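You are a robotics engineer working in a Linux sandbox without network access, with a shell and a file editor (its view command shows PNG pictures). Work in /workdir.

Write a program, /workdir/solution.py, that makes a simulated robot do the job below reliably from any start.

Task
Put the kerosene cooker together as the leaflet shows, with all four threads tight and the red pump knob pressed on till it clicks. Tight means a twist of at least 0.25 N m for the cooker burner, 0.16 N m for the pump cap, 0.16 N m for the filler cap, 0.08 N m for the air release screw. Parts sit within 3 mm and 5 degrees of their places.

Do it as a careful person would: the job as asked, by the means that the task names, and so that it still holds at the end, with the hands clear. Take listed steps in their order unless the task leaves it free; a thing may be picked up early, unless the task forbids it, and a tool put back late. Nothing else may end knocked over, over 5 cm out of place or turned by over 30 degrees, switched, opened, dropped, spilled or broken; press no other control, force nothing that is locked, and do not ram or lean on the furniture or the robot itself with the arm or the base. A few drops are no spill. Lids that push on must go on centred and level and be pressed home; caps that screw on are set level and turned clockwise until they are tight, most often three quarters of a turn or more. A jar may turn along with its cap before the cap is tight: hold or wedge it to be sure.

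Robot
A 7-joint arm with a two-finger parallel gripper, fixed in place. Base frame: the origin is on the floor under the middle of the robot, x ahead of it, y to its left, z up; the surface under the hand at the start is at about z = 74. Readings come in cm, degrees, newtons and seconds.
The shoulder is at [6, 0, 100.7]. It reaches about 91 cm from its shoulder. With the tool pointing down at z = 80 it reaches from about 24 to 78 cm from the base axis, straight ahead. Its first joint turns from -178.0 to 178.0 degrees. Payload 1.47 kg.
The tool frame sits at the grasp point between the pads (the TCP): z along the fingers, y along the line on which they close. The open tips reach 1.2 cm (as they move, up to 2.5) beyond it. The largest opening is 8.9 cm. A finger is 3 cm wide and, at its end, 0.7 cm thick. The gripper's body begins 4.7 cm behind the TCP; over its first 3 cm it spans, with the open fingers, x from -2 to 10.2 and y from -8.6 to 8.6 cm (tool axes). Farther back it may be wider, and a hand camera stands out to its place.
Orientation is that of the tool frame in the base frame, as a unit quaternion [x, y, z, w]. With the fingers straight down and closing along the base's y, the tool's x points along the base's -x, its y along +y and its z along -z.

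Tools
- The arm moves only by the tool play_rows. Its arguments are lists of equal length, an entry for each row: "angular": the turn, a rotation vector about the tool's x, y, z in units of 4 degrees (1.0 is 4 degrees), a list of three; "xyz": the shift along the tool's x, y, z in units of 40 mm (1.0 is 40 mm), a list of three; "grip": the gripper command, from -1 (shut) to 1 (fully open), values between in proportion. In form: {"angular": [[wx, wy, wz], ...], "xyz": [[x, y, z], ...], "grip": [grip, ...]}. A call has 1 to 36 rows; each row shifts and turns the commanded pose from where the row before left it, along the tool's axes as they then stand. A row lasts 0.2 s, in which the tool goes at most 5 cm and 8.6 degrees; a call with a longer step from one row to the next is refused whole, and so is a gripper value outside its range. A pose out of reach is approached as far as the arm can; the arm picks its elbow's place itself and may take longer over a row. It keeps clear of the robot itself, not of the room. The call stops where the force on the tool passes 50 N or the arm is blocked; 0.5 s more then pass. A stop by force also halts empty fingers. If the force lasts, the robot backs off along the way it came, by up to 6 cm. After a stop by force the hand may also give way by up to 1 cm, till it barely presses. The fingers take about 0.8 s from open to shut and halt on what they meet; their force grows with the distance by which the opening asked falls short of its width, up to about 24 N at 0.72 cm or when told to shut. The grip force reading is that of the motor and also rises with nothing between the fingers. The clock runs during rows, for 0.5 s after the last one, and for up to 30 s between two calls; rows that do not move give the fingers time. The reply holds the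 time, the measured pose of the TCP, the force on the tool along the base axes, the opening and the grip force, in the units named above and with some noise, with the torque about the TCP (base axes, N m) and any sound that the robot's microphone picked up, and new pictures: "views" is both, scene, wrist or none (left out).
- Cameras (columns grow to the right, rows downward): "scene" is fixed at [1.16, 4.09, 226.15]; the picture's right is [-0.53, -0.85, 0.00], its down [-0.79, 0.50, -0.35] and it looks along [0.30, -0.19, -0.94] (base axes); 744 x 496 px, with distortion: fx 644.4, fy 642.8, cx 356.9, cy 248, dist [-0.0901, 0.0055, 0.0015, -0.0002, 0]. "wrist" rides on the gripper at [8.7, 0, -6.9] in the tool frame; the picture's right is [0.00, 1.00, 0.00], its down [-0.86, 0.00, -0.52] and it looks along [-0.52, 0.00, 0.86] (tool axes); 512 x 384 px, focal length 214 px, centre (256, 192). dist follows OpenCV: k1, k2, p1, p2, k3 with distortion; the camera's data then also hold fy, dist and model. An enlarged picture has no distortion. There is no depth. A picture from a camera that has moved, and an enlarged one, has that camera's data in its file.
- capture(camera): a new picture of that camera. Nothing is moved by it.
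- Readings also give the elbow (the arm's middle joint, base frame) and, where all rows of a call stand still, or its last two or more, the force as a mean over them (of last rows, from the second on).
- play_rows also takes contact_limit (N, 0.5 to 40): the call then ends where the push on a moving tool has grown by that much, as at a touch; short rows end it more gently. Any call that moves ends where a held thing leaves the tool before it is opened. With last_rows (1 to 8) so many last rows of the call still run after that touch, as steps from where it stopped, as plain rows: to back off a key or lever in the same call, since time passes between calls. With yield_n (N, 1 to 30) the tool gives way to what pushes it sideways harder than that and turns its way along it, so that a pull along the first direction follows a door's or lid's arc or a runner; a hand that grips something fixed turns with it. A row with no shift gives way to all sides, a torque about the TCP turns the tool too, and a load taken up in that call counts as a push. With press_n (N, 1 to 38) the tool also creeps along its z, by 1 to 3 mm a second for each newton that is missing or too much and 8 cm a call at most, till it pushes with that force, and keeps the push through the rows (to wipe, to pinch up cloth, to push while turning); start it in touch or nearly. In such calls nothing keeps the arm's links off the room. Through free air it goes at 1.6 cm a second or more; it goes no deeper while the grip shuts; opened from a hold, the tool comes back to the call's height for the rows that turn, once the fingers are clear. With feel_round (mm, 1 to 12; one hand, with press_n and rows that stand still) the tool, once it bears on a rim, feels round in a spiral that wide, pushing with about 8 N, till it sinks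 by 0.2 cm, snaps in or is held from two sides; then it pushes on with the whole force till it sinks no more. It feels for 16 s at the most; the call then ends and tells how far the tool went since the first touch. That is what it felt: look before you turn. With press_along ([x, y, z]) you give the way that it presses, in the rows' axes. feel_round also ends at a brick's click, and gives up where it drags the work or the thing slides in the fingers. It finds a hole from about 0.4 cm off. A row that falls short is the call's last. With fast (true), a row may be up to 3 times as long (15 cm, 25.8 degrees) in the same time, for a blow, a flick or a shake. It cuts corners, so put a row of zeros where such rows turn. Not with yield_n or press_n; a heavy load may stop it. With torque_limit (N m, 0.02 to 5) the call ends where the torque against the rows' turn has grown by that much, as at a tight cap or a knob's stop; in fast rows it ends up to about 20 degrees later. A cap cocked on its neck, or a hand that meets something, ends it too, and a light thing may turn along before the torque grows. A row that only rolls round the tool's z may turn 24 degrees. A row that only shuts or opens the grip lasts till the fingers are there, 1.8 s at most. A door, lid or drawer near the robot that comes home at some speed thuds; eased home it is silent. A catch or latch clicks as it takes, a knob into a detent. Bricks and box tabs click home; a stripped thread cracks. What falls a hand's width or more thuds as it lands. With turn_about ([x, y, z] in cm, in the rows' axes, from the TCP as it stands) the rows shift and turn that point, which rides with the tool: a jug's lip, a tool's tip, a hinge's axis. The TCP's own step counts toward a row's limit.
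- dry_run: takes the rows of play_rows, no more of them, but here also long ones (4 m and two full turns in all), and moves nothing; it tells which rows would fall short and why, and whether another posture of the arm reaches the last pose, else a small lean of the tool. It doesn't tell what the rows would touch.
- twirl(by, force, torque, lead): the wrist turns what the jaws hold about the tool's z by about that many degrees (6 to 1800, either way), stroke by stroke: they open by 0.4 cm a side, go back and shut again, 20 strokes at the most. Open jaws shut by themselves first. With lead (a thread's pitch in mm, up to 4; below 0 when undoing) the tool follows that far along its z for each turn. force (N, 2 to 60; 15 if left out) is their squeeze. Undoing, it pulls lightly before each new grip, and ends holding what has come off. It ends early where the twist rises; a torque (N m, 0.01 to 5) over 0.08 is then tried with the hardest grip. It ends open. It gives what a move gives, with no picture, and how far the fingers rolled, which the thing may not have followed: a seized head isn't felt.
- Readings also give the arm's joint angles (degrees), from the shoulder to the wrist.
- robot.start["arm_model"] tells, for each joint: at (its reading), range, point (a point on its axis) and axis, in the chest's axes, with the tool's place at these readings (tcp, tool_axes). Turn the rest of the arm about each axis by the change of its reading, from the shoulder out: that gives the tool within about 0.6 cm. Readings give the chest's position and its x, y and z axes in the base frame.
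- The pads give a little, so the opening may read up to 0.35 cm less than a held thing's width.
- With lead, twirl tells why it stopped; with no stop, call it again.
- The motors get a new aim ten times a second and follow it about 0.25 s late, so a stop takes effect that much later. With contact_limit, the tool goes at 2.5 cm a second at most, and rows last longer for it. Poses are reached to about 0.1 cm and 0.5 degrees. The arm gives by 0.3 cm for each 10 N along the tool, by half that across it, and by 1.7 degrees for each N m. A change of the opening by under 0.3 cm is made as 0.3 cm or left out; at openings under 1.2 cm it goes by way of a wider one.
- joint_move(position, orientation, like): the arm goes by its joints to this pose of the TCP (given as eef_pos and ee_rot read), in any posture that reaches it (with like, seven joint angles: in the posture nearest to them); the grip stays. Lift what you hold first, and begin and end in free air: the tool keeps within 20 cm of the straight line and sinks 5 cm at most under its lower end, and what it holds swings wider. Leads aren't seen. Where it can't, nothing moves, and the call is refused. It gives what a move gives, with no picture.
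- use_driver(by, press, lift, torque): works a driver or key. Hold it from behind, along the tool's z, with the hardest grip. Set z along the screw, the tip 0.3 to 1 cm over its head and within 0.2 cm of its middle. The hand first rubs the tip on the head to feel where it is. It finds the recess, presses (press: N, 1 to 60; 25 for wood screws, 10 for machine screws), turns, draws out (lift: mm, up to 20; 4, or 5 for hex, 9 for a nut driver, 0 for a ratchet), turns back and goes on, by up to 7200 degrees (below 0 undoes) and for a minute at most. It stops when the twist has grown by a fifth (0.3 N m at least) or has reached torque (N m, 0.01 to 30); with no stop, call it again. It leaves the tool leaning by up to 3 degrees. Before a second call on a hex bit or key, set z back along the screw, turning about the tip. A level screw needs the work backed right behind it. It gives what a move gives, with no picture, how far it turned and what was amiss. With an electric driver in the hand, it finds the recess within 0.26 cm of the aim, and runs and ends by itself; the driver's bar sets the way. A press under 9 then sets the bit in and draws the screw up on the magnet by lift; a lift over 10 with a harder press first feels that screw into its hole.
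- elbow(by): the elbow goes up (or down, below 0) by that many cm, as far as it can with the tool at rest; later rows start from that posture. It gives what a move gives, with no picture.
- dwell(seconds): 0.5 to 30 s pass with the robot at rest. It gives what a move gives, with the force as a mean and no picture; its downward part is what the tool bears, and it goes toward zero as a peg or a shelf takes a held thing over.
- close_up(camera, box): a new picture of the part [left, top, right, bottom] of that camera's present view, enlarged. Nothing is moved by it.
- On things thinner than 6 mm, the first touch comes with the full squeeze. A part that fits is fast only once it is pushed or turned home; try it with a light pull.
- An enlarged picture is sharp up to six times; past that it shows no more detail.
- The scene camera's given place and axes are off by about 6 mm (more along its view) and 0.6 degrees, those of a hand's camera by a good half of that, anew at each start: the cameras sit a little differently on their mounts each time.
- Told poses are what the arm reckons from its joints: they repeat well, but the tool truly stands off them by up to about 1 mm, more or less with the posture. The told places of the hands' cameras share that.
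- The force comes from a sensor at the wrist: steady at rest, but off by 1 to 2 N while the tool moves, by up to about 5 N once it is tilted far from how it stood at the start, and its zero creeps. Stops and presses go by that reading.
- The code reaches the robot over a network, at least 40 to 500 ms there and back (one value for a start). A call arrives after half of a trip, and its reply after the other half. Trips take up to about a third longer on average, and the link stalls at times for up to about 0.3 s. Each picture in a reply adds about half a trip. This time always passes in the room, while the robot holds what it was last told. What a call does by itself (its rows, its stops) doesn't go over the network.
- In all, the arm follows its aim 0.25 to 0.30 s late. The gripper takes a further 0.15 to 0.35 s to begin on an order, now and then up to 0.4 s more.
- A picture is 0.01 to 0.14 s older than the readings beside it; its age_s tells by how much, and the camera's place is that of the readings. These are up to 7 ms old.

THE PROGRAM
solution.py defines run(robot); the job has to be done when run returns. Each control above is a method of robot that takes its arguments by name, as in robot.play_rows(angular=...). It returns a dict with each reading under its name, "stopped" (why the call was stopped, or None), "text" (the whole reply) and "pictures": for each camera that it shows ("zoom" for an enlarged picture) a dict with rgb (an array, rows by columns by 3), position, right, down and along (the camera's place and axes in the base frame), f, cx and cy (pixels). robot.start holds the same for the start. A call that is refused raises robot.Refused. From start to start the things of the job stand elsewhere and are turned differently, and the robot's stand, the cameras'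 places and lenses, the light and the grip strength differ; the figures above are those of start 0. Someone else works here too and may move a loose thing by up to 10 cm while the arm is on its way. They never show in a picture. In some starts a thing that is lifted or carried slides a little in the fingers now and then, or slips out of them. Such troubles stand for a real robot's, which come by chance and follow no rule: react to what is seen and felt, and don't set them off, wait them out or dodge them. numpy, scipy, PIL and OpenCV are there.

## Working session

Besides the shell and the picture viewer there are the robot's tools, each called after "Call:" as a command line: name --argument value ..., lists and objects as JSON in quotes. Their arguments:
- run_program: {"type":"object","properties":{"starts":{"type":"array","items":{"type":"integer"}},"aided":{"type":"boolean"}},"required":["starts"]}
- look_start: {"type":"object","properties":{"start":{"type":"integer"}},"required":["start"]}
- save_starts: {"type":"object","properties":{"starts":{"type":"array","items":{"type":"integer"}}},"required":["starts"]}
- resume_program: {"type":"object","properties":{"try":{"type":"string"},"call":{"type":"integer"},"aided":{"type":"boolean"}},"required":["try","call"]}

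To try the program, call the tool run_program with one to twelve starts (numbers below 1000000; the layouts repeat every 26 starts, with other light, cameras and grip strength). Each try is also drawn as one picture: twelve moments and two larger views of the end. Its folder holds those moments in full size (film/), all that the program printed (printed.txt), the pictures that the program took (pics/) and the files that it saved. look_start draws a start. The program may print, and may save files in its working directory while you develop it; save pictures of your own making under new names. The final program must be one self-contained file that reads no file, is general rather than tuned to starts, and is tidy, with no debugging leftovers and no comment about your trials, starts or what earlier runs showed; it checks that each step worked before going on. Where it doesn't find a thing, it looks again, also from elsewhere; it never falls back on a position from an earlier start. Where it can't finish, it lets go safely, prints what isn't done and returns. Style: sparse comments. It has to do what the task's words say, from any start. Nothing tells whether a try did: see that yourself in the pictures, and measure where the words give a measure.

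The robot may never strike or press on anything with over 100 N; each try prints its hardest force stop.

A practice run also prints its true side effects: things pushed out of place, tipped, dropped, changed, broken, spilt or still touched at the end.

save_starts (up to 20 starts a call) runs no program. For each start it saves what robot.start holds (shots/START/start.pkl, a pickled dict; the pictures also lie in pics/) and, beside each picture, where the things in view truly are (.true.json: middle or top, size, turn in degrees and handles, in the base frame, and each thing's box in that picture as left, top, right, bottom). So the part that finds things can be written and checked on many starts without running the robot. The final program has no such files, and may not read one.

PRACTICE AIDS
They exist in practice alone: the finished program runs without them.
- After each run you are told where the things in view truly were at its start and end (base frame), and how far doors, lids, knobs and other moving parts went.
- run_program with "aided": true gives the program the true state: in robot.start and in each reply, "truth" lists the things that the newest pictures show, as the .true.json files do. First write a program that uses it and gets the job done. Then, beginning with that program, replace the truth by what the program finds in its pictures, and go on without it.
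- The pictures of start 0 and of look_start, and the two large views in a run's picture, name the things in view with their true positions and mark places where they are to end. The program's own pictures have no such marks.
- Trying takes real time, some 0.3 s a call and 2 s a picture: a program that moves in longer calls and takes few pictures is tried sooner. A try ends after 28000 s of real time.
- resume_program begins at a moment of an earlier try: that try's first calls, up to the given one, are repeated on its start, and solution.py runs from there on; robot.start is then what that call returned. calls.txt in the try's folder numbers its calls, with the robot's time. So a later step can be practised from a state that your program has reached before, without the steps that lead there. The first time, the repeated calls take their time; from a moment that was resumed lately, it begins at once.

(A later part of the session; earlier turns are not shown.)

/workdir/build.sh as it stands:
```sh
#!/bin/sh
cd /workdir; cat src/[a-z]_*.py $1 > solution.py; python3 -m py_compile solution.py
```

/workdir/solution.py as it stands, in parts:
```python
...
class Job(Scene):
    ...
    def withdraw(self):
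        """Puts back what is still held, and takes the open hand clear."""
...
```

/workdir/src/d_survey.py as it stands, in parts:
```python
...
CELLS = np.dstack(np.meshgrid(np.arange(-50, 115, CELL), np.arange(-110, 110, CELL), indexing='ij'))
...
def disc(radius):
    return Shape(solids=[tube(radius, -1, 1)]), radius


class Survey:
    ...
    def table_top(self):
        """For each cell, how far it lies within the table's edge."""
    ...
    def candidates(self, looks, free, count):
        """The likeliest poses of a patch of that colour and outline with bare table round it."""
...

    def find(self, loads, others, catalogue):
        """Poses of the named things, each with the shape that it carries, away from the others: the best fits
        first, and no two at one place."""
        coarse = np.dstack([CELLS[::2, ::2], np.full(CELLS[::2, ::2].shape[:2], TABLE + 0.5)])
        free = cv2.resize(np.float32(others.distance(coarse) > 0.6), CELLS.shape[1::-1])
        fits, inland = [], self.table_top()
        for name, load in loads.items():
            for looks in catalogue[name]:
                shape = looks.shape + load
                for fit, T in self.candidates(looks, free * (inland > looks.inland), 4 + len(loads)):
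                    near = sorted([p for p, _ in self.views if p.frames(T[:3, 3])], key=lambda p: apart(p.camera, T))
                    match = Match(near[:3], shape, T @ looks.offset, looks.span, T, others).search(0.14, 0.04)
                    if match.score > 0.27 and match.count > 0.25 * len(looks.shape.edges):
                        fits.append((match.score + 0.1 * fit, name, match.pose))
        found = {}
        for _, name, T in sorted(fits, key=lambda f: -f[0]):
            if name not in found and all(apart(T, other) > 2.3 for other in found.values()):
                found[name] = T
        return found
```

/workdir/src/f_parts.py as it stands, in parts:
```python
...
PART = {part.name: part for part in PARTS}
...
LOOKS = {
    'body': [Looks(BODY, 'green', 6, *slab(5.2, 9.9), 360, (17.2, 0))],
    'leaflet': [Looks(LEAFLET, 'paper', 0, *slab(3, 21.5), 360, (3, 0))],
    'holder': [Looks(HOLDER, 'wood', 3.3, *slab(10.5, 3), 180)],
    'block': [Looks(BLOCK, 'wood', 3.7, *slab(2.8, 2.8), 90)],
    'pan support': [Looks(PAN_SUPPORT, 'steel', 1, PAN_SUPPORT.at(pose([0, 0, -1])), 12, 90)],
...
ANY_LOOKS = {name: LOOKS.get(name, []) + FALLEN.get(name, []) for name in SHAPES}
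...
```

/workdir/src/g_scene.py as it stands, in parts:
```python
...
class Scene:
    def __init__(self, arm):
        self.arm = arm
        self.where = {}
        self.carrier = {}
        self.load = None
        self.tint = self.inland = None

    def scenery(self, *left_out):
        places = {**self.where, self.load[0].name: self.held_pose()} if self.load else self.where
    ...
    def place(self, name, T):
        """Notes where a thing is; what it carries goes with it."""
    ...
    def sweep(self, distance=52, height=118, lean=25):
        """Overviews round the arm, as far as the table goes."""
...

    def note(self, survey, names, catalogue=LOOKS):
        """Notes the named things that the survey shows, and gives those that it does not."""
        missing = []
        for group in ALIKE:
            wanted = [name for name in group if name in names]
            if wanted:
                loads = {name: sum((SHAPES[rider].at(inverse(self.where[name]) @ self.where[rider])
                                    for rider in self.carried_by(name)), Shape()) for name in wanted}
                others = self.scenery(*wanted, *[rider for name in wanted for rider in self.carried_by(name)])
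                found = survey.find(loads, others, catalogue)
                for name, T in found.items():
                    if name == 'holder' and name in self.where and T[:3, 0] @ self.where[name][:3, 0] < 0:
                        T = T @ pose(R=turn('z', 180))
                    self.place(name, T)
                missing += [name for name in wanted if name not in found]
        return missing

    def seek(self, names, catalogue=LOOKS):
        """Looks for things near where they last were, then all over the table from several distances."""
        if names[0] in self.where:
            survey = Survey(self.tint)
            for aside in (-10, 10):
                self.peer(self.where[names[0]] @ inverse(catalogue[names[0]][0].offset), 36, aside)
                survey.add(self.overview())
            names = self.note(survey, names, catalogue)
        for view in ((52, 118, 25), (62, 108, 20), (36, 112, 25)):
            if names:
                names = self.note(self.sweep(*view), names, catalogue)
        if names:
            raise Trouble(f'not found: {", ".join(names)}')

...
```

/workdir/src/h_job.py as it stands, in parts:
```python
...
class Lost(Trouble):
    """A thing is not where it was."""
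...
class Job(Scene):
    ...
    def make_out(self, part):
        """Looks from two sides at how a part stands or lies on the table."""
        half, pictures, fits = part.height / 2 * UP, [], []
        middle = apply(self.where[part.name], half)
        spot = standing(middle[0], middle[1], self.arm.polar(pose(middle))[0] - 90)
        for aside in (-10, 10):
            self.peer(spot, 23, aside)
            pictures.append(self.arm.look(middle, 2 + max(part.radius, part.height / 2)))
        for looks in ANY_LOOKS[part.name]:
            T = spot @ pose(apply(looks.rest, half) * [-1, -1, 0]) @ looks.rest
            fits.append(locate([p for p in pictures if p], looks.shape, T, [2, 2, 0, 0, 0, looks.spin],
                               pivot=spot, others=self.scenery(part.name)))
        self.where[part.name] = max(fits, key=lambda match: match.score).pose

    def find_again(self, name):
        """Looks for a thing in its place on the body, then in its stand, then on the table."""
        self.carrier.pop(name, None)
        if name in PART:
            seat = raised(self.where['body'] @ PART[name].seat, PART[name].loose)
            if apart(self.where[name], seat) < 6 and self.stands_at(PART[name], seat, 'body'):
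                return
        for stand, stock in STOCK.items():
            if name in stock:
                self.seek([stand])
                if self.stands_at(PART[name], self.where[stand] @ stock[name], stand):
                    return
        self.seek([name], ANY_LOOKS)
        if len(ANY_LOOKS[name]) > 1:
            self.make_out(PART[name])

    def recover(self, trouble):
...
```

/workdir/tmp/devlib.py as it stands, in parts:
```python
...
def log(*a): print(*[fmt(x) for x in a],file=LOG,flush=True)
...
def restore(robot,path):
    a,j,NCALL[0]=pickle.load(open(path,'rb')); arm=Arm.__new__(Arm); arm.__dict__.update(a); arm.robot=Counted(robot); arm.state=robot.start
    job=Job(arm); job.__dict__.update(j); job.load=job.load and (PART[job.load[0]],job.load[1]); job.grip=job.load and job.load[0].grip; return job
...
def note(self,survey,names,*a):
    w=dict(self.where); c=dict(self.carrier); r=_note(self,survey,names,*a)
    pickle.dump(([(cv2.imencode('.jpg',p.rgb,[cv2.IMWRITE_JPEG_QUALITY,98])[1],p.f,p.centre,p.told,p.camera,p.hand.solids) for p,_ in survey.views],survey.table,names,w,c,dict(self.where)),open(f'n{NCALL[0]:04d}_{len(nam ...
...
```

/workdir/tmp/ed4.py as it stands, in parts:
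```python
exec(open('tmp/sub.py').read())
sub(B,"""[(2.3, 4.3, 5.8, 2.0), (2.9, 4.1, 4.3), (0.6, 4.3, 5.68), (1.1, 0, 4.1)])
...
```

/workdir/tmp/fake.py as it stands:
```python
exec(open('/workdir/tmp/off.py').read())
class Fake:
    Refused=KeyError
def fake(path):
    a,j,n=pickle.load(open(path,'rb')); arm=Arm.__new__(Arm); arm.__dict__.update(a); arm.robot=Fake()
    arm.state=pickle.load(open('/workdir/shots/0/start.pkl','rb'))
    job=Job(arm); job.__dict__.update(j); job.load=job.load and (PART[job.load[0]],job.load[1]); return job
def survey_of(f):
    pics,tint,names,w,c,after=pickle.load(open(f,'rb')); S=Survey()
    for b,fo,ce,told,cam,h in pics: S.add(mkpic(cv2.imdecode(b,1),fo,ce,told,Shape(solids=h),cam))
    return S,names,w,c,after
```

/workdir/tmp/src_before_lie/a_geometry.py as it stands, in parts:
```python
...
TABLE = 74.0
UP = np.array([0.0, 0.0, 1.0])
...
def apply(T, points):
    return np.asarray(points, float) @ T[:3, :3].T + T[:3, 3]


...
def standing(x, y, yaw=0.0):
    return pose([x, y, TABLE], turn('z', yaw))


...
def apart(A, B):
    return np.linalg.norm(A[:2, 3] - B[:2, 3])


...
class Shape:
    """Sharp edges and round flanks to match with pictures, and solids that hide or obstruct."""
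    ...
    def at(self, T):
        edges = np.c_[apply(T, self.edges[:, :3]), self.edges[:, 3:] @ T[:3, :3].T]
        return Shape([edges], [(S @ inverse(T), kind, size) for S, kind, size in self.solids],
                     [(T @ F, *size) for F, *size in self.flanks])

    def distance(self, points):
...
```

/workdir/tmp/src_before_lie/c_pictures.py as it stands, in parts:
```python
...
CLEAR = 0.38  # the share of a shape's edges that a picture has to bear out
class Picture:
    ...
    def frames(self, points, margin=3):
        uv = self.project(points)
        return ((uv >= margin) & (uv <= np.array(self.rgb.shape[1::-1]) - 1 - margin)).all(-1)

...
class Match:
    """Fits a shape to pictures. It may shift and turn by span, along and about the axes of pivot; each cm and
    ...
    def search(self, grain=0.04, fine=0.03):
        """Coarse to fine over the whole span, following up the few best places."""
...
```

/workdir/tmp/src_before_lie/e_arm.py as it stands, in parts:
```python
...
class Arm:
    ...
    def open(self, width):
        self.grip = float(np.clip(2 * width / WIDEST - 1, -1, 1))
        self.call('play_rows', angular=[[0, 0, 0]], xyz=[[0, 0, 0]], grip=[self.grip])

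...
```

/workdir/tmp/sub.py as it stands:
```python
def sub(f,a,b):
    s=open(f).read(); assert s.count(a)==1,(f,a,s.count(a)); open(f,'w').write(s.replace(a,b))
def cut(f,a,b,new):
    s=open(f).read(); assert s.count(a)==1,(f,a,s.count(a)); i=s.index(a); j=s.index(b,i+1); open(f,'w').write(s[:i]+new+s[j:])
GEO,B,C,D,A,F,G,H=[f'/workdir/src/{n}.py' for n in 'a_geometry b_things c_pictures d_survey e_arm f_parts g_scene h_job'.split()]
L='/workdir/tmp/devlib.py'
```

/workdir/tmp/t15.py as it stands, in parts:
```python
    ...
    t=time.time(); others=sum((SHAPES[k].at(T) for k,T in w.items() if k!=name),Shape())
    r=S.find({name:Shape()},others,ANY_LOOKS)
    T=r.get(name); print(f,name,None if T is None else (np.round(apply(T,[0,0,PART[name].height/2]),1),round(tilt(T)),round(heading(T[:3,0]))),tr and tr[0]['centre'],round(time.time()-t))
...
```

```bash
cd /workdir && cat > tmp/e1.py <<'EOF'
exec(open('tmp/sub.py').read())
cut(D,"    def find(self, loads, others, catalogue):","        found = {}",'''    def find(self, loads, others, catalogue, last):
        """Poses of the named things, each with the shape that it carries, away from the others and rather near
        their last places: the best fits first, and no two at one place."""
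        coarse = np.dstack([CELLS[::2, ::2], np.full(CELLS[::2, ::2].shape[:2], TABLE + 0.5)])
        free = cv2.resize(np.float32(others.distance(coarse) > 0.6), CELLS.shape[1::-1])
        fits, inland = [], self.table_top()
        for name, load in loads.items():
            likely = np.maximum(1 - np.linalg.norm(CELLS - last[name][:2, 3], axis=2) / 40, 0.5) if name in last else 1
            for looks in catalogue[name]:
                for fit, T in self.candidates(looks, likely * free * (inland > looks.inland), 4 + max(2, len(loads))):
                    near = sorted([p for p, _ in self.views if p.frames(T[:3, 3])], key=lambda p: apart(p.camera, T))
                    match = Match(near[:3], looks.shape + load, T @ looks.offset, looks.span, T, others)
                    score, count = match.search(0.14, 0.04).score, match.count
                    if score > 0.27 and count > 0.25 * len(looks.shape.edges):
                        fits.append((score * min(1, np.sqrt(count / 100)) + 0.1 * fit, name, match.pose))
''')
sub(G,"found = survey.find(loads, others, catalogue)","found = survey.find(loads, others + self.barred, catalogue, self.where)")
sub(G,"        self.tint = self.inland = None\n","        self.tint = self.inland = None\n        self.barred = Shape()\n")
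sub(H,'''        """Looks from two sides at how a part stands or lies on the table."""''','''        """Looks from two sides at how a part stands or lies on the table; gives whether it is there."""''')
sub(H,'''        self.where[part.name] = max(fits, key=lambda match: match.score).pose
''','''        best = max(fits, key=lambda match: match.score)
        self.where[part.name] = best.pose
        return best.score > CLEAR
''')
sub(H,'''        self.seek([name], ANY_LOOKS)
        if len(ANY_LOOKS[name]) > 1:
            self.make_out(PART[name])
''','''        last, self.barred = self.where[name], Shape()
        for _ in range(3):
            self.seek([name], ANY_LOOKS)
            if len(ANY_LOOKS[name]) == 1 or self.make_out(PART[name]):
                return
            self.barred += disc(1.5)[0].at(standing(*apply(self.where[name], PART[name].height / 2 * UP)[:2]))
            self.where[name] = last
        raise Lost(name)
''')
EOF
python3 tmp/e1.py && sed -i 's/r=S.find({name:Shape()},others,ANY_LOOKS)/r=S.find({name:Shape()},others,ANY_LOOKS,{name:pose([3,-2,0])@w[name]})/' tmp/t15.py && python3 tmp/t15.py 2>&1 | tail -14
```

```text
pump cap 90 edge low 0.0 take 0.15 2.1 put 0.16 2.5 lean -32 tilt 0
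knob 90 edge low 0.0 take 0.12 2.0 put 0.16 2.6 lean -32 tilt 0
022_start3/c_burner67 burner (array([43.9, 56.5, 76.3]), 68, -113) [43.7, 56.5, 76.3] 27
     [(0, np.float64(0.17), 0), (68, np.float64(0.6), -113), (111, np.float64(0.1), -163), (180, np.float64(0.15), 0)]
023_start8/c_burner180 burner (array([61. , 36.7, 76.9]), 180, 0) [61.0, 36.7, 76.9] 26
     [(0, np.float64(0.15), 0), (68, np.float64(0.14), -114), (111, np.float64(0.11), 134), (180, np.float64(0.63), 0)]
022_start3/c_outer90 outer cap (array([36.9, 50.4, 75.9]), 90, 67) [36.7, 50.4, 75.9] 28
     [(0, np.float64(0.3), 0), (90, np.float64(0.6), 66)]
022_start3/c_plunger91 plunger (array([50.7, 31.5, 74.8]), 91, -7) [50.5, 31.4, 74.8] 13
     [(0, np.float64(0.11), 0), (91, np.float64(0.62), -7)]
023_start8/c_plunger91b plunger (array([52.7, 24.4, 74.8]), 91, 7) [52.5, 24.4, 74.8] 10
     [(0, np.float64(0.18), 0), (91, np.float64(0.58), 6)]
023_start8/c_legs leg 4 (array([46.1, 13.5, 81. ]), 0, 0) [] 10
022_start3/c_plunger91 leg 4 (array([56.4, 36.5, 81. ]), 0, 0) [50.5, 31.4, 74.8] 10
```

```bash
cd /workdir && grep DROP runs/021_start3/log.txt runs/021_start8/log.txt runs/021_start19/log.txt | cut -c1-230; cat > tmp/mkres.sh <<'EOF'
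#!/bin/sh
# mkres.sh state.pkl 'python lines using job'
cd /workdir; cat tmp/devlib.py > tmp/dev_cur.py; cat >> tmp/dev_cur.py <<EOT

def body(job):
$2
def run(robot):
    job=restore(robot,'/workdir/$1')
    try: body(job)
    except Exception: log(traceback.format_exc()); print(traceback.format_exc()[-300:])
    job.withdraw()
EOT
./build.sh tmp/dev_cur.py
EOF
chmod +x tmp/mkres.sh; tmp/mkres.sh runs/021_start3/s0220.pkl "    for n in ('burner','outer cap','plunger','leg 4'): job.carrier.pop(n,None); job.find_again(n)
    for part in PARTS: job.do(part)"; tail -12 solution.py
```

```text
runs/021_start3/log.txt:DROP burner aim [40.68, 51.4] {'name': 'outer burner cap', 'centre': [35.1, 67.1, 75.6], 'yaw': -82.0, 'tilt': 0, 'foot_top_z': [74.0, 77.2]}
runs/021_start3/log.txt:DROP burner aim [40.68, 51.4] {'name': 'cooker burner', 'centre': [46.3, 46.2, 76.3], 'yaw': 23.0, 'tilt': 67, 'foot_top_z': [71.4, 81.1]}
runs/021_start3/log.txt:DROP knob aim [3.85, 61.96] {'name': 'pump knob', 'centre': [8.0, 62.1, 75.0], 'yaw': -142.0, 'tilt': 0, 'foot_top_z': [74.0, 75.9]}
runs/021_start3/log.txt:DROP filler cap aim [67.86, 4.32] {'name': 'filler cap', 'centre': [68.2, 0.6, 74.8], 'yaw': -116.0, 'tilt': 0, 'foot_top_z': [74.0, 75.6]}
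runs/021_start3/log.txt:DROP inner cap aim [37.01, 53.69] {'name': 'inner burner cap', 'centre': [40.8, 51.7, 75.2], 'yaw': 112.0, 'tilt': 0, 'foot_top_z': [74.0, 76.5]}
runs/021_start3/log.txt:DROP outer cap aim [33.19, 55.73] {'name': 'outer burner cap', 'centre': [36.7, 50.4, 75.9], 'yaw': 67.0, 'tilt': 90, 'foot_top_z': [73.3, 78.5]}
runs/021_start3/log.txt:DROP pump cap aim [59.48, 7.52] {'name': 'pump plunger', 'centre': [52.0, 11.7, 79.5], 'yaw': -50.0, 'tilt': 0, 'foot_top_z': [74.6, 84.4]}
runs/021_start3/log.txt:DROP pump cap aim [59.48, 7.52] {'name': 'pump cap', 'centre': [59.8, 4.0, 74.7], 'yaw': -158.0, 'tilt': 0, 'foot_top_z': [74.0, 75.5]}
runs/021_start3/log.txt:DROP plunger aim [53.5, 39.85] {'name': 'pump plunger', 'centre': [50.5, 31.4, 74.8], 'yaw': -6.0, 'tilt': 91, 'foot_top_z': [73.5, 76.1]}
runs/021_start3/log.txt:DROP leg 4 aim [53.5, 39.85] {'name': 'cooker leg', 'centre': [56.2, 36.5, 81.0], 'yaw': -108.0, 'tilt': 0, 'foot_top_z': [74.0, 88.1]}
runs/021_start8/log.txt:DROP burner aim [47.49, 46.08] {'name': 'outer burner cap', 'centre': [32.1, 27.2, 75.6], 'yaw': -93.0, 'tilt': 0, 'foot_top_z': [74.0, 77.2]}
runs/021_start8/log.txt:DROP burner aim [47.49, 46.08] {'name': 'cooker burner', 'centre': [61.0, 36.7, 76.9], 'yaw': -55.0, 'tilt': 180, 'foot_top_z': [74.0, 79.8]}
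runs/021_start8/log.txt:DROP knob aim [46.45, 29.39] {'name': 'pump knob', 'centre': [49.7, 25.3, 75.0], 'yaw': 69.0, 'tilt': 0, 'foot_top_z': [74.0, 75.9]}
runs/021_start8/log.txt:DROP filler cap aim [41.97, 34.74] {'name': 'filler cap', 'centre': [43.7, 31.3, 74.8], 'yaw': 114.0, 'tilt': 0, 'foot_top_z': [74.0, 75.6]}
runs/021_start8/log.txt:DROP inner cap aim [36.2, 44.77] {'name': 'inner burner cap', 'centre': [39.2, 42.5, 75.2], 'yaw': 75.0, 'tilt': 0, 'foot_top_z': [74.0, 76.5]}
runs/021_start8/log.txt:DROP outer cap aim [36.2, -44.77] {'name': 'outer burner cap', 'centre': [32.7, -47.0, 75.6], 'yaw': 163.0, 'tilt': 0, 'foot_top_z': [74.0, 77.2]}
runs/021_start8/log.txt:DROP pump cap aim [60.74, -29.1] {'name': 'pump cap', 'centre': [59.1, -31.4, 74.7], 'yaw': -122.0, 'tilt': 0, 'foot_top_z': [74.0, 75.5]}
runs/021_start8/log.txt:DROP plunger aim [50.43, 37.28] {'name': 'pump plunger', 'centre': [52.5, 24.4, 74.8], 'yaw': 65.0, 'tilt': 91, 'foot_top_z': [73.9, 75.8]}
runs/021_start8/log.txt:DROP leg 1 aim [49.23, 15.74] {'name': 'cooker leg', 'centre': [61.5, 31.3, 81.6], 'yaw': -86.0, 'tilt': 0, 'foot_top_z': [74.6, 88.7]}
runs/021_start8/log.txt:DROP leg 1 aim [49.23, 15.74] {'name': 'cooker leg', 'centre': [61.9, 26.0, 81.6], 'yaw': -86.0, 'tilt': 0, 'foot_top_z': [74.6, 88.7]}
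runs/021_start8/log.txt:DROP leg 1 aim [49.23, 15.74] {'name': 'cooker leg', 'centre': [62.3, 20.6, 81.6], 'yaw': -86.0, 'tilt': 0, 'foot_top_z': [74.6, 88.7]}
runs/021_start8/log.txt:DROP leg 1 aim [49.23, 15.74] {'name': 'cooker leg', 'centre': [50.4, 12.0, 81.0], 'yaw': -61.0, 'tilt': 0, 'foot_top_z': [74.0, 88.1]}
runs/021_start8/log.txt:DROP leg 4 aim [44.37, 17.09] {'name': 'cooker leg', 'centre': [46.0, 13.5, 81.0], 'yaw': -103.0, 'tilt': 0, 'foot_top_z': [74.0, 88.1]}
runs/021_start8/log.txt:DROP leg 4 aim [44.37, 17.09] {'name': 'cooker leg', 'centre': [61.9, 26.0, 81.6], 'yaw': -86.0, 'tilt': 0, 'foot_top_z': [74.6, 88.7]}
runs/021_start8/log.txt:DROP leg 4 aim [44.37, 17.09] {'name': 'cooker leg', 'centre': [50.4, 12.0, 81.0], 'yaw': -61.0, 'tilt': 0, 'foot_top_z': [74.0, 88.1]}
runs/021_start8/log.txt:DROP leg 4 aim [44.37, 17.09] {'name': 'wooden leg holder', 'centre': [62.1, 23.3, 75.8], 'yaw': -86.0, 'tilt': 0, 'foot_top_z': [74.0, 77.6]}
runs/021_start19/log.txt:DROP burner aim [38.43, -48.06] {'name': 'cooker burner', 'centre': [47.5, -46.5, 76.9], 'yaw': -95.0, 'tilt': 180, 'foot_top_z': [74.0, 79.8]}
runs/021_start19/log.txt:DROP knob aim [38.43, -48.06] {'name': 'pump knob', 'centre': [35.2, -50.3, 75.0], 'yaw': -75.0, 'tilt': 0, 'foot_top_z': [74.0, 75.9]}
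runs/021_start19/log.txt:DROP filler cap aim [36.78, -34.16] {'name': 'filler cap', 'centre': [33.8, -36.9, 74.8], 'yaw': -28.0, 'tilt': 0, 'foot_top_z': [74.0, 75.6]}
runs/021_start19/log.txt:DROP inner cap aim [56.74, -18.45] {'name': 'inner burner cap', 'centre': [55.0, -21.9, 75.2], 'yaw': -5.0, 'tilt': 0, 'foot_top_z': [74.0, 76.5]}
runs/021_start19/log.txt:DROP pump cap aim [39.25, 42.57] {'name': 'pump cap', 'centre': [43.3, 39.5, 74.7], 'yaw': -57.0, 'tilt': 0, 'foot_top_z': [74.0, 75.5]}
runs/021_start19/log.txt:DROP plunger aim [61.75, -15.96] {'name': 'pump plunger', 'centre': [68.3, -21.8, 74.8], 'yaw': -105.0, 'tilt': 91, 'foot_top_z': [73.6, 76.1]}
runs/021_start19/log.txt:DROP leg 1 aim [61.75, -15.96] {'name': 'cooker leg', 'centre': [60.9, -19.7, 81.0], 'yaw': -151.0, 'tilt': 0, 'foot_top_z': [74.0, 88.1]}
runs/021_start19/log.txt:DROP leg 4 aim [36.2, 44.79] {'name': 'cooker leg', 'centre': [39.6, 42.5, 81.0], 'yaw': -76.0, 'tilt': 0, 'foot_top_z': [74.0, 88.1]}
runs/021_start19/log.txt:DROP leg 4 aim [36.2, 44.79] {'name': 'cooker leg', 'centre': [51.8, 41.8, 81.6], 'yaw': -88.0, 'tilt': 0, 'foot_top_z': [74.6, 88.7]}
runs/021_start19/log.txt:DROP leg 4 aim [36.2, 44.79] {'name': 'cooker leg', 'centre': [52.1, 36.4, 81.6], 'yaw': -88.0, 'tilt': 0, 'foot_top_z': [74.6, 88.7]}
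    try: _run(robot)
    except Exception: log(traceback.format_exc()); print(traceback.format_exc()[-300:])
    log('cpu',time.process_time())

def body(job):
    for n in ('burner','outer cap','plunger','leg 4'): job.carrier.pop(n,None); job.find_again(n)
    for part in PARTS: job.do(part)
def run(robot):
    job=restore(robot,'/workdir/runs/021_start3/s0220.pkl')
    try: body(job)
    except Exception: log(traceback.format_exc()); print(traceback.format_exc()[-300:])
    job.withdraw()
```

```bash
cd /workdir && tmp/mkres.sh runs/021_start3/s0220.pkl "    for n in ('burner','outer cap','plunger','leg 4'): job.carrier.pop(n,None); job.find_again(n)
    save(job,'found')
    for n in ('burner','outer cap','plunger','air screw'):
        log('==',n)
        try:
            for _ in range(3):
                if lie:=PART[n].lie(job.where[n]): job.turn_up(PART[n],lie)
            job.make_out(PART[n]); log('RESULT',n,tilt(job.where[n]))
        except Trouble as t: log(traceback.format_exc()); job.recover(t)
        save(job,n)"
```

```text
(no output)
```

Call:
resume_program --try "021_start3" --call 220

```text
start 3: the program crashed; ended at 772 s after 112 calls; force stops 0; side effects: none; picture: runs/024_start3/film.png
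truly, at the start (base frame, cm): kerosene cooker body middle [32.1, 37.1, 80.1], turned -48.0 degrees; spirit cup middle [20.5, 77.1, 74.7], turned -135.0 degrees; inner burner cap middle [5.5, 50.9, 75.2], turned 144.0 degrees; outer burner cap middle [35.1, 67.1, 75.6], turned -82.0 degrees; wind ring middle [14.5, 53.9, 75.3], turned -4.0 degrees; cooker leg middle [14.8, 70.7, 81.6], turned -45.0 degrees; cooker leg middle [18.6, 67.0, 81.6], turned -45.0 degrees; cooker leg middle [22.4, 63.1, 81.6], turned -45.0 degrees; cooker leg middle [26.2, 59.4, 81.6], turned -45.0 degrees; pan support middle [62.2, 23.4, 75.0], turned -126.0 degrees; pump plunger middle [52.0, 11.7, 79.5], turned -50.0 degrees; cooker burner middle [8.1, 64.8, 76.9], turned 40.0 degrees; pump cap middle [49.0, 42.0, 74.7], turned -127.0 degrees; pump knob middle [65.1, 7.4, 75.0], turned 130.0 degrees; filler cap middle [55.9, 3.8, 74.8], turned -119.0 degrees; air release screw middle [62.8, -3.7, 74.7], turned -36.0 degrees
truly, at the end (base frame, cm): kerosene cooker body middle [32.1, 37.1, 80.1], turned -48.0 degrees; spirit cup middle [20.5, 77.1, 74.7], turned -135.0 degrees; inner burner cap middle [42.3, 50.9, 75.2], turned 113.0 degrees; outer burner cap middle [36.7, 50.4, 75.9], turned 67.0 degrees; wind ring middle [14.5, 53.9, 75.3], turned -4.0 degrees; cooker leg middle [12.0, 73.3, 81.6], turned -47.0 degrees; cooker leg middle [56.2, 36.5, 81.0], turned -108.0 degrees; cooker leg middle [19.1, 65.4, 81.6], turned -50.0 degrees; cooker leg middle [22.2, 61.5, 81.7], turned -55.0 degrees; pan support middle [62.2, 23.4, 75.0], turned -126.0 degrees; pump plunger middle [50.5, 31.4, 74.8], turned -6.0 degrees; cooker burner middle [43.7, 56.5, 76.3], turned -97.0 degrees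; pump cap middle [59.8, 4.0, 74.7], turned -158.0 degrees; pump knob middle [8.0, 62.1, 75.0], turned -142.0 degrees; filler cap middle [68.2, 0.6, 74.8], turned -116.0 degrees; air release screw middle [62.8, -3.7, 74.7], turned -36.0 degrees
le "solution.py", line 1694, in save
    pickle.dump((a,j,NCALL[0]),open(f's{NCALL[0]:04d}.pkl','wb')); log('## saved',tag,NCALL[0])
    ~~~~~~~~~~~^^^^^^^^^^^^^^^^^^^^^^^^^^^^^^^^^^^^^^^^^^^^^^^^^^
_pickle.PicklingError: Can't pickle <class '<run_path>.Shape'>: import of module '<run_path>' failed

Traceback (most recent call last):
  File "solution.py", line 1756, in run
    job.withdraw()
    ~~~~~~~~~~~~^^
  File "solution.py", line 1604, in withdraw
    self.recover(None)
    ~~~~~~~~~~~~^^^^^^
  File "solution.py", line 1733, in rec
    def rec(self,trouble): log('!! TROUBLE' if trouble else '== END',trouble); save(self,'trouble'); _rec(self,trouble)
                                                                               ~~~~^^^^^^^^^^^^^^^^
  File "solution.py", line 1694, in save
    pickle.dump((a,j,NCALL[0]),open(f's{NCALL[0]:04d}.pkl','wb')); log('## saved',tag,NCALL[0])
    ~~~~~~~~~~~^^^^^^^^^^^^^^^^^^^^^^^^^^^^^^^^^^^^^^^^^^^^^^^^^^
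_pickle.PicklingError: Can't pickle <class '<run_path>.Shape'>: import of module '<run_path>' failed
```

```bash
cd /workdir && cat > tmp/e1.py <<'EOF'
exec(open('tmp/sub.py').read())
sub(G,"others + self.barred","others + barred")
sub(G,"        self.barred = Shape()\n","")
sub(G,"def note(self, survey, names, catalogue=LOOKS):","def note(self, survey, names, catalogue=LOOKS, barred=Shape()):")
sub(G,"def seek(self, names, catalogue=LOOKS):","def seek(self, names, catalogue=LOOKS, barred=Shape()):")
sub(G,"names = self.note(survey, names, catalogue)","names = self.note(survey, names, catalogue, barred)")
sub(G,"self.note(self.sweep(*view), names, catalogue)","self.note(self.sweep(*view), names, catalogue, barred)")
sub(H,"last, self.barred = self.where[name], Shape()","last, barred = self.where[name], Shape()")
sub(H,"self.seek([name], ANY_LOOKS)","self.seek([name], ANY_LOOKS, barred)")
sub(H,"self.barred +=","barred +=")
EOF
python3 tmp/e1.py; tmp/L runs/024_start3 200 | head -60; grep -n "leg 1\|Traceback\|Trouble\|Lost" runs/021_start3/log.txt | head
```

```text
-- note 236 missing [] {'burner': [46.4, 55.5, -113, 68]} 25cpu
    . 238 569.5s rows 2 {'contact_limit': 10} [48.91, 44.63, 96.97] F [-0.6, -0.5, -0.1] M [0.06, -0.08, -0.01] o 8.87 0.0  
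  fit 1 burner score 0.1 n 386 x [-1.89, 0.46] at [42.57, 57.94, 74.0]
  fit 2 burner@ score 0.58 n 529 x [-0.03, -0.09, -78.69] at [46.28, 55.41, 75.17] tilt 68
  fit 3 burner@ score 0.12 n 448 x [-1.55, 0.04, -174.54] at [41.33, 55.01, 78.25] tilt 111
  fit 4 burner@ score 0.17 n 374 x [0.68, 0.09] at [44.5, 56.19, 79.8] tilt 180
-- note 260 missing [] {'outer cap': [35.5, 51.1, 66, 90]} 26cpu
    . 262 639.0s rows 2 {'contact_limit': 10} [45.26, 44.35, 96.95] F [-0.5, 0.2, 0.0] M [-0.02, -0.08, -0.01] o 8.87 0.2  
  fit 5 outer cap score 0.19 n 304 x [-0.23, 0.07] at [36.76, 50.65, 74.0]
  fit 6 outer cap@ score 0.59 n 371 x [0.01, -0.09, 98.23] at [35.43, 51.01, 75.9] tilt 90
-- note 284 missing [] {'block': [52.2, 11.6, 40, 0]} 3cpu
    . 286 680.3s rows 2 {'contact_limit': 10} [52.18, 11.53, 97.98] F [-0.2, -0.2, 0.1] M [0.02, -0.03, 0.0] o 8.87 0.0  
  fit 7 plunger score 0.09 n 95 x [-0.08, -0.01] at [52.08, 11.6, 74.6]
-- note 304 missing [] {'plunger': [51.3, 36.3, -10, 91]} 14cpu
    . 306 716.5s rows 2 {'contact_limit': 10} [55.27, 23.37, 97.04] F [-0.6, -0.2, -0.2] M [0.01, -0.07, 0.0] o 8.87 0.0  
  fit 8 plunger score 0.17 n 186 x [-0.91, 0.13] at [50.01, 32.29, 74.0]
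  fit 9 plunger@ score 0.55 n 276 x [0.19, 0.22, 49.43] at [51.17, 36.33, 74.88] tilt 91
-- note 328 missing [] {'holder': [17.5, 67.4, 132, 0]} 21cpu
    . 330 769.6s rows 2 {'contact_limit': 10} [11.17, 61.77, 98.62] F [-1.0, -0.6, -0.2] M [0.09, -0.12, -0.05] o 8.87 0.0  
  fit 10 leg 1 score 0.74 n 95 x [-0.07, -0.02] at [12.08, 73.37, 74.6]
Traceback (most recent call last):
  File "solution.py", line 1754, in run
    try: body(job)
         ~~~~^^^^^
  File "solution.py", line 1743, in body
    save(job,'found')
    ~~~~^^^^^^^^^^^^^
  File "solution.py", line 1694, in save
    pickle.dump((a,j,NCALL[0]),open(f's{NCALL[0]:04d}.pkl','wb')); log('## saved',tag,NCALL[0])
    ~~~~~~~~~~~^^^^^^^^^^^^^^^^^^^^^^^^^^^^^^^^^^^^^^^^^^^^^^^^^^
_pickle.PicklingError: Can't pickle <class '<run_path>.Shape'>: import of module '<run_path>' failed

== END None
163:-- plan leg 1 [71.0, 63.0, 87.0, 4.0, 0.0] 0.2cpu
168:  fit 15 leg 1 score 0.11 n 92 x [0.86, -0.86] at [27.13, 58.61, 74.6]
169:Traceback (most recent call last):
180:    raise Lost(part.name)
181:<run_path>.Lost: the leg 1 is not where it was
190:  fit 16 leg 1 score 0.73 n 92 x [0.68, -1.38] at [15.63, 69.4, 74.6]
193:  fit 17 leg 1 score 0.69 n 93 x [-0.0, -0.02] at [15.62, 69.39, 74.6]
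```

```bash
cd /workdir && tmp/mkres.sh runs/021_start3/s0220.pkl "    for n in ('burner','outer cap','plunger'): job.carrier.pop(n,None); job.make_out(PART[n])
    job.carrier.pop('leg 4',None)
    save(job,'found')
    for n in ('burner','outer cap','plunger','air screw'):
        log('==',n)
        try:
            for _ in range(3):
                if lie:=PART[n].lie(job.where[n]): job.turn_up(PART[n],lie)
            job.make_out(PART[n]); log('RESULT',n,tilt(job.where[n]))
        except Trouble as t: log(traceback.format_exc()); job.recover(t)
        save(job,n)"
```

```text
(no output)
```

Call:
resume_program --try "021_start3" --call 220

```text
start 3: the program ran to its end; ended at 993 s after 208 calls; force stops 0; side effects: none; picture: runs/025_start3/film.png
truly, at the start (base frame, cm): kerosene cooker body middle [32.1, 37.1, 80.1], turned -48.0 degrees; spirit cup middle [20.5, 77.1, 74.7], turned -135.0 degrees; inner burner cap middle [5.5, 50.9, 75.2], turned 144.0 degrees; outer burner cap middle [35.1, 67.1, 75.6], turned -82.0 degrees; wind ring middle [14.5, 53.9, 75.3], turned -4.0 degrees; cooker leg middle [14.8, 70.7, 81.6], turned -45.0 degrees; cooker leg middle [18.6, 67.0, 81.6], turned -45.0 degrees; cooker leg middle [22.4, 63.1, 81.6], turned -45.0 degrees; cooker leg middle [26.2, 59.4, 81.6], turned -45.0 degrees; pan support middle [62.2, 23.4, 75.0], turned -126.0 degrees; pump plunger middle [52.0, 11.7, 79.5], turned -50.0 degrees; cooker burner middle [8.1, 64.8, 76.9], turned 40.0 degrees; pump cap middle [49.0, 42.0, 74.7], turned -127.0 degrees; pump knob middle [65.1, 7.4, 75.0], turned 130.0 degrees; filler cap middle [55.9, 3.8, 74.8], turned -119.0 degrees; air release screw middle [62.8,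 -3.7, 74.7], turned -36.0 degrees
truly, at the end (base frame, cm): kerosene cooker body middle [32.1, 37.1, 80.1], turned -48.0 degrees; spirit cup middle [20.5, 77.1, 74.7], turned -135.0 degrees; inner burner cap middle [42.3, 50.9, 75.2], turned 113.0 degrees; outer burner cap middle [7.8, 54.0, 75.9], turned -2.0 degrees; wind ring middle [14.6, 54.0, 75.3], turned -4.0 degrees; cooker leg middle [12.0, 73.3, 81.6], turned -47.0 degrees; cooker leg middle [56.2, 36.5, 81.0], turned -108.0 degrees; cooker leg middle [19.1, 65.4, 81.6], turned -50.0 degrees; cooker leg middle [22.2, 61.5, 81.7], turned -55.0 degrees; pan support middle [62.2, 23.4, 75.0], turned -126.0 degrees; pump plunger middle [50.5, 31.4, 74.8], turned -6.0 degrees; cooker burner middle [43.7, 56.5, 76.3], turned -97.0 degrees; pump cap middle [59.8, 4.0, 74.7], turned -158.0 degrees; pump knob middle [8.0, 62.1, 75.0], turned -142.0 degrees; filler cap middle [68.2, 0.6, 74.8], turned -116.0 degrees; air release screw middle [56.6, 3.6, 74.7], turned -85.0 degrees
```

```bash
cd /workdir && tmp/L runs/025_start3 190 | grep -v "^  File\|^    [~^]\|^    [a-z]" | head -120
```

```text
    . 222 531.0s rows 2 {'contact_limit': 10} [53.71, 38.51, 97.05] F [-0.4, -0.5, -0.3] M [0.07, -0.05, 0.0] o 8.87 0.1  
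  fit 1 burner score 0.05 n 377 x [1.04, -0.69] at [46.62, 45.0, 74.0]
  fit 2 burner@ score 0.12 n 529 x [2.41, -1.02, 0.45] at [49.19, 45.88, 75.17] tilt 68
  fit 3 burner@ score 0.07 n 431 x [-2.08, -0.33, -27.04] at [47.03, 48.32, 78.25] tilt 111
  fit 4 burner@ score 0.03 n 390 x [1.21, -1.48] at [46.24, 44.29, 79.8] tilt 180
  fit 5 outer cap score 0.19 n 304 x [-0.08, 0.25] at [36.76, 50.65, 74.0]
  fit 6 outer cap@ score 0.51 n 371 x [0.17, 0.09, 98.31] at [35.43, 51.01, 75.9] tilt 90
    . 238 576.3s rows 1 {'contact_limit': 10} [44.36, 38.67, 96.98] F [-0.1, -0.5, 0.2] M [0.07, -0.01, -0.01] o 8.87 0.0  
  fit 7 plunger score 0.18 n 187 x [-0.93, 0.26] at [50.17, 32.31, 74.0]
  fit 8 plunger@ score 0.56 n 276 x [0.09, 0.2, 49.48] at [51.17, 36.32, 74.88] tilt 91
## saved found 240
== burner
-- free_spot burner [67.2, 8.6] 0.6cpu
-- plan burner [47.0, 59.0, 78.0, 3.0, 0.0] 0.0cpu
    . 243 591.8s rows 4 {'contact_limit': 10} [46.73, 42.9, 85.0] F [-0.1, -0.3, 0.0] M [0.04, -0.01, -0.01] o 7.41 0.1  
  fit 9 burner@ score 0.13 n 195 x [-1.04, -0.55, 4.62] at [47.92, 45.52, 75.17] tilt 68
Traceback (most recent call last):
<run_path>.Lost: the burner is not where it was

!! TROUBLE the burner is not where it was
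## saved trouble 245
-- note 262 missing [] {'burner': [46.4, 55.5, -113, 68]} 25cpu
    . 264 642.7s rows 2 {'contact_limit': 10} [48.97, 44.75, 97.04] F [-0.8, -0.1, -0.2] M [0.0, -0.11, -0.03] o 7.41 0.0  
    . 268 648.6s elbow  {'by': 20} [31.07, 56.73, 96.95] F [-0.6, -0.3, 0.0] M [0.03, -0.09, -0.02] o 7.41 0.1 ['q', 45, 24, 26, 90, -13, 59, 8] ['out of reach, approached as far as the arm 
  fit 10 burner score 0.11 n 386 x [-1.86, 0.44] at [42.58, 57.91, 74.0]
  fit 11 burner@ score 0.57 n 529 x [-0.04, -0.07, -78.75] at [46.28, 55.44, 75.17] tilt 68
  fit 12 burner@ score 0.12 n 448 x [-1.55, 0.02, -173.99] at [41.34, 54.99, 78.25] tilt 111
  fit 13 burner@ score 0.17 n 375 x [0.81, 0.19] at [44.66, 56.21, 79.8] tilt 180
## saved burner 270
== outer cap
-- free_spot outer cap [7.9, 55.6] 0.6cpu
-- plan outer cap [59.0, 59.0, 77.0, 98.0, 0.0] 0.4cpu
    . 273 677.4s rows 5 {'contact_limit': 10} [36.92, 50.4, 84.4] F [-0.3, -0.1, 0.0] M [0.01, -0.03, 0.0] o 5.41 0.0  
    . 274 678.7s elbow  {'by': 20} [36.95, 50.39, 84.45] F [-0.5, -0.3, -0.4] M [0.05, -0.07, -0.01] o 5.41 0.0 ['q', 38, 33, 25, 95, -17, 56, -88] ['out of reach, approached as far as the a
  fit 14 outer cap@ score 0.6 n 196 x [-0.03, 0.04, -0.38] at [35.41, 51.06, 75.9] tilt 90
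    . 277 683.6s rows 7 {'contact_limit': 8} [36.85, 50.43, 81.26] F [-0.7, -0.3, 0.0] M [0.04, -0.1, -0.01] o 5.41 0.0  
  fit 15 outer cap@ score 0.58 n 190 x [0.01, -0.0, -0.03] at [35.42, 51.05, 75.9] tilt 90
    . 280 689.5s rows 13 {'contact_limit': 6} [36.89, 50.42, 77.35] F [-0.7, -0.1, -0.3] M [0.01, -0.09, -0.01] o 5.41 0.1  
    . 284 700.0s rows 1 {'contact_limit': 10} [7.9, 53.95, 82.38] F [-1.0, -0.3, -0.3] M [0.04, -0.14, -0.01] o 3.77 27.6  
    . 285 701.1s elbow  {'by': 20} [7.88, 53.94, 82.35] F [-0.9, -0.3, -0.3] M [0.03, -0.13, -0.01] o 3.77 28.1 ['q', 64, 26, 26, 111, -15, 46, 10] ['out of reach, approached as far as the a
  fit 16 outer cap@ score 0.62 n 181 x [-0.02] at [7.96, 55.53, 80.89] tilt 90
  fit 17 outer cap@ score 0.62 n 181 x [-0.02, 0.0, -0.17] at [7.96, 55.53, 80.89] tilt 90
  fit 18 outer cap@ score 0.62 n 181 x [-0.03, -0.02, -0.03, -0.19] at [7.95, 55.5, 80.87] tilt 90
    . 288 707.6s rows 9 {'contact_limit': 8} [7.89, 53.99, 78.06] F [-1.0, -0.2, -0.6] M [0.02, -0.13, -0.01] o 3.77 28.1  
    . 289 710.0s rows 9 {'contact_limit': 3} [7.84, 54.03, 77.37] F [-0.5, -0.2, 0.1] M [0.05, -0.08, -0.01] o 3.77 27.5  ['stopped in row 7: the force on the tool change']
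-- free_spot outer cap [7.9, 55.6] 0.6cpu
-- plan outer cap [88.0, 54.0, 77.0, 0.0, -0.0] 0.3cpu
  fit 19 outer cap@ score 0.67 n 196 x [-0.33, 0.1, -1.03] at [7.65, 55.65, 75.9] tilt 90
    . 296 722.4s rows 7 {'contact_limit': 8} [7.6, 54.07, 81.27] F [-0.8, -0.3, -0.3] M [0.04, -0.11, -0.01] o 5.37 0.0  
  fit 20 outer cap@ score 0.6 n 190 x [0.02, -0.02, 0.58] at [7.65, 55.63, 75.9] tilt 90
    . 299 728.6s rows 14 {'contact_limit': 6} [7.52, 54.04, 77.32] F [-0.9, -0.2, -0.1] M [0.01, -0.11, -0.01] o 5.37 0.0  
  fit 21 outer cap@ score 0.52 n 181 x [0.05] at [7.87, 55.51, 80.95] tilt 90
  fit 22 outer cap@ score 0.58 n 182 x [0.05, -0.02, 0.92] at [7.87, 55.51, 80.9] tilt 89
  fit 23 outer cap@ score 0.58 n 182 x [-0.02, 0.05, -0.04, 0.92] at [7.87, 55.49, 80.88] tilt 89
    . 305 740.6s rows 9 {'contact_limit': 8} [7.85, 54.02, 78.17] F [-0.8, -0.1, -0.2] M [-0.01, -0.1, 0.0] o 3.77 28.0  
    . 306 743.0s rows 10 {'contact_limit': 3} [7.89, 54.04, 77.35] F [-1.1, 0.1, -0.3] M [0.01, -0.16, 0.0] o 3.77 27.9  ['stopped in row 8: the force on the tool change']
    . 311 753.3s elbow  {'by': 20} [7.69, 52.57, 83.87] F [-1.8, -0.2, 0.3] M [-0.05, -0.1, -0.21] o 5.44 0.0 ['q', 89, 27, -1, 150, 0, -55, 0] ['out of reach, approached as far as the arm c
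  fit 24 outer cap@ score 0.6 n 163 x [-0.05, 0.07, -0.16] at [7.9, 55.62, 75.9] tilt 90
    . 314 758.2s rows 8 {'contact_limit': 8} [7.8, 52.72, 80.12] F [-1.2, -0.4, 0.0] M [0.03, -0.09, -0.17] o 5.44 0.0  
  fit 25 outer cap@ score 0.64 n 161 x [0.01, -0.01, -0.01] at [7.91, 55.61, 75.9] tilt 90
    . 321 768.4s rows 11 {'contact_limit': 6} [7.74, 52.66, 77.79] F [-1.4, -0.5, -0.5] M [0.09, -0.1, -0.19] o 5.44 0.1  ['stopped in row 11: the force on the tool chang']
Traceback (most recent call last):
<run_path>.Lost: the outer cap is not where it was

!! TROUBLE the outer cap is not where it was
## saved trouble 321
-- note 338 missing [] {'outer cap': [8.0, 55.7, -2, 90]} 22cpu
    . 340 814.6s rows 2 {'contact_limit': 10} [17.26, 52.95, 96.95] F [-0.9, -0.3, -0.5] M [0.03, -0.12, -0.02] o 5.44 0.0  
  fit 26 outer cap score 0.2 n 304 x [-0.44, -0.05] at [7.47, 54.05, 74.0]
  fit 27 outer cap@ score 0.55 n 409 x [0.01, -0.03, -0.67] at [8.0, 55.64, 75.9] tilt 90
## saved outer cap 345
== plunger
-- free_spot plunger [50.1, 19.6] 0.4cpu
-- plan plunger [37.0, 56.0, 77.0, 48.0, -16.0] 0.4cpu
    . 348 839.8s rows 5 {'contact_limit': 10} [51.09, 34.07, 85.62] F [0.0, -0.2, 0.5] M [0.01, -0.15, 0.03] o 3.33 0.0  ['stopped in row 5: the force on the tool change']
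Traceback (most recent call last):
<run_path>.Trouble: stopped on the way (stopped in row 5: the force on the tool changed by as much as was asked; the commanded pose now lies on the row's line, as far along as the tool got)

!! TROUBLE stopped on the way (stopped in row 5: the force on the tool changed by as much as was asked; the commanded pose now lies on the row's line, as far along as the tool got)
## saved trouble 348
## saved plunger 349
== air screw
-- free_spot air screw [57.8, 3.6] 0.4cpu
-- plan air screw [-4.0, 57.0, 77.0, 58.0, -0.0] 0.0cpu
    . 352 854.0s rows 4 {'contact_limit': 10} [62.41, -4.23, 83.62] F [-1.2, -0.2, -0.4] M [0.03, -0.15, -0.01] o 4.52 0.1  
  fit 28 air screw score 0.66 n 155 x [-0.04, -0.06, -0.17] at [63.54, -2.76, 75.21] tilt 112
    . 355 859.2s rows 9 {'contact_limit': 8} [62.32, -4.24, 79.48] F [-0.6, 0.1, -0.4] M [-0.03, -0.09, -0.01] o 4.52 0.2  
  fit 29 air screw score 0.66 n 155 x [-0.01, 0.01, -0.03] at [63.53, -2.75, 75.21] tilt 112
    . 362 869.1s rows 10 {'contact_limit': 6} [62.43, -4.24, 76.54] F [-1.1, 0.0, 0.0] M [0.0, -0.14, 0.0] o 4.52 0.0  
    . 366 877.0s elbow  {'by': 20} [55.95, 3.41, 81.6] F [-1.2, 0.0, -0.3] M [-0.03, -0.15, -0.01] o 2.99 27.3 ['q', 14, 18, -10, 121, 5, 42, -4] ['out of reach, approached as far as the arm
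  fit 30 air screw score 0.5 n 155 x [-0.01] at [57.8, 3.57, 80.21] tilt 112
  fit 31 air screw score 0.57 n 155 x [-0.01, 0.04, 0.26] at [57.8, 3.58, 80.24] tilt 112
  fit 32 air screw score 0.5 n 155 x [0.12, -0.01, 0.17, -0.93] at [57.92, 3.58, 80.41] tilt 113
    . 369 883.2s rows 9 {'contact_limit': 8} [55.91, 3.54, 77.36] F [-1.2, 0.1, -0.5] M [-0.03, -0.15, -0.01] o 2.99 27.7  
    . 370 885.6s rows 10 {'contact_limit': 3} [55.89, 3.52, 76.58] F [-0.7, 0.4, 0.2] M [-0.06, -0.12, -0.01] o 2.99 27.5  ['stopped in row 8: the force on the tool change']
-- free_spot air screw [57.8, 3.6] 0.5cpu
-- plan air screw [4.0, 50.0, 77.0, 0.0, 0.0] 0.0cpu
  fit 33 air screw score 0.67 n 151 x [-0.02, 0.01, -0.09] at [57.76, 3.63, 75.21] tilt 112
    . 377 897.7s rows 9 {'contact_limit': 8} [55.94, 3.54, 79.49] F [-1.1, 0.2, -0.4] M [-0.03, -0.13, -0.01] o 4.59 0.1  
  fit 34 air screw score 0.65 n 149 x [-0.02, -0.0, 0.03] at [57.74, 3.63, 75.21] tilt 112
    . 382 905.4s rows 10 {'contact_limit': 6} [55.82, 3.52, 76.55] F [-0.9, 0.3, 0.1] M [-0.07, -0.12, -0.01] o 4.59 0.1  
  fit 35 air screw score 0.54 n 155 x [0.01] at [57.72, 3.6, 80.17] tilt 112
  fit 36 air screw score 0.58 n 155 x [0.01, 0.03, 0.06] at [57.72, 3.6, 80.19] tilt 112
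  fit 37 air screw score 0.52 n 155 x [0.11, 0.01, 0.14, -0.94] at [57.82, 3.61, 80.34] tilt 113
    . 388 917.0s rows 9 {'contact_limit': 8} [55.92, 3.5, 77.42] F [-0.9, 0.1, -0.1] M [-0.04, -0.12, -0.01] o 2.99 27.8  
    . 389 919.4s rows 10 {'contact_limit': 3} [55.97, 3.51, 76.52] F [-0.9, 0.2, 0.3] M [-0.05, -0.11, -0.01] o 2.99 27.9  ['stopped in row 8: the force on the tool change']
  fit 38 air screw score 0.63 n 161 x [0.09, 0.02, 0.62] at [57.87, 3.66, 75.21] tilt 112
    . 396 932.9s rows 11 {'contact_limit': 8} [54.8, 3.43, 78.37] F [-0.7, 0.0, -0.2] M [0.0, -0.08, -0.02] o 4.59 0.0  
  fit 39 air screw score 0.6 n 161 x [-0.01, -0.02, 0.12] at [57.86, 3.65, 75.21] tilt 112
    . 401 939.8s rows 6 {'contact_limit': 6} [54.88, 3.37, 77.27] F [-0.7, 0.0, 0.3] M [0.01, -0.05, -0.04] o 4.59 0.1  ['stopped in row 6: the force on the tool change']
Traceback (most recent call last):
<run_path>.Lost: the air screw is not where it was

!! TROUBLE the air screw is not where it was
## saved trouble 401
```

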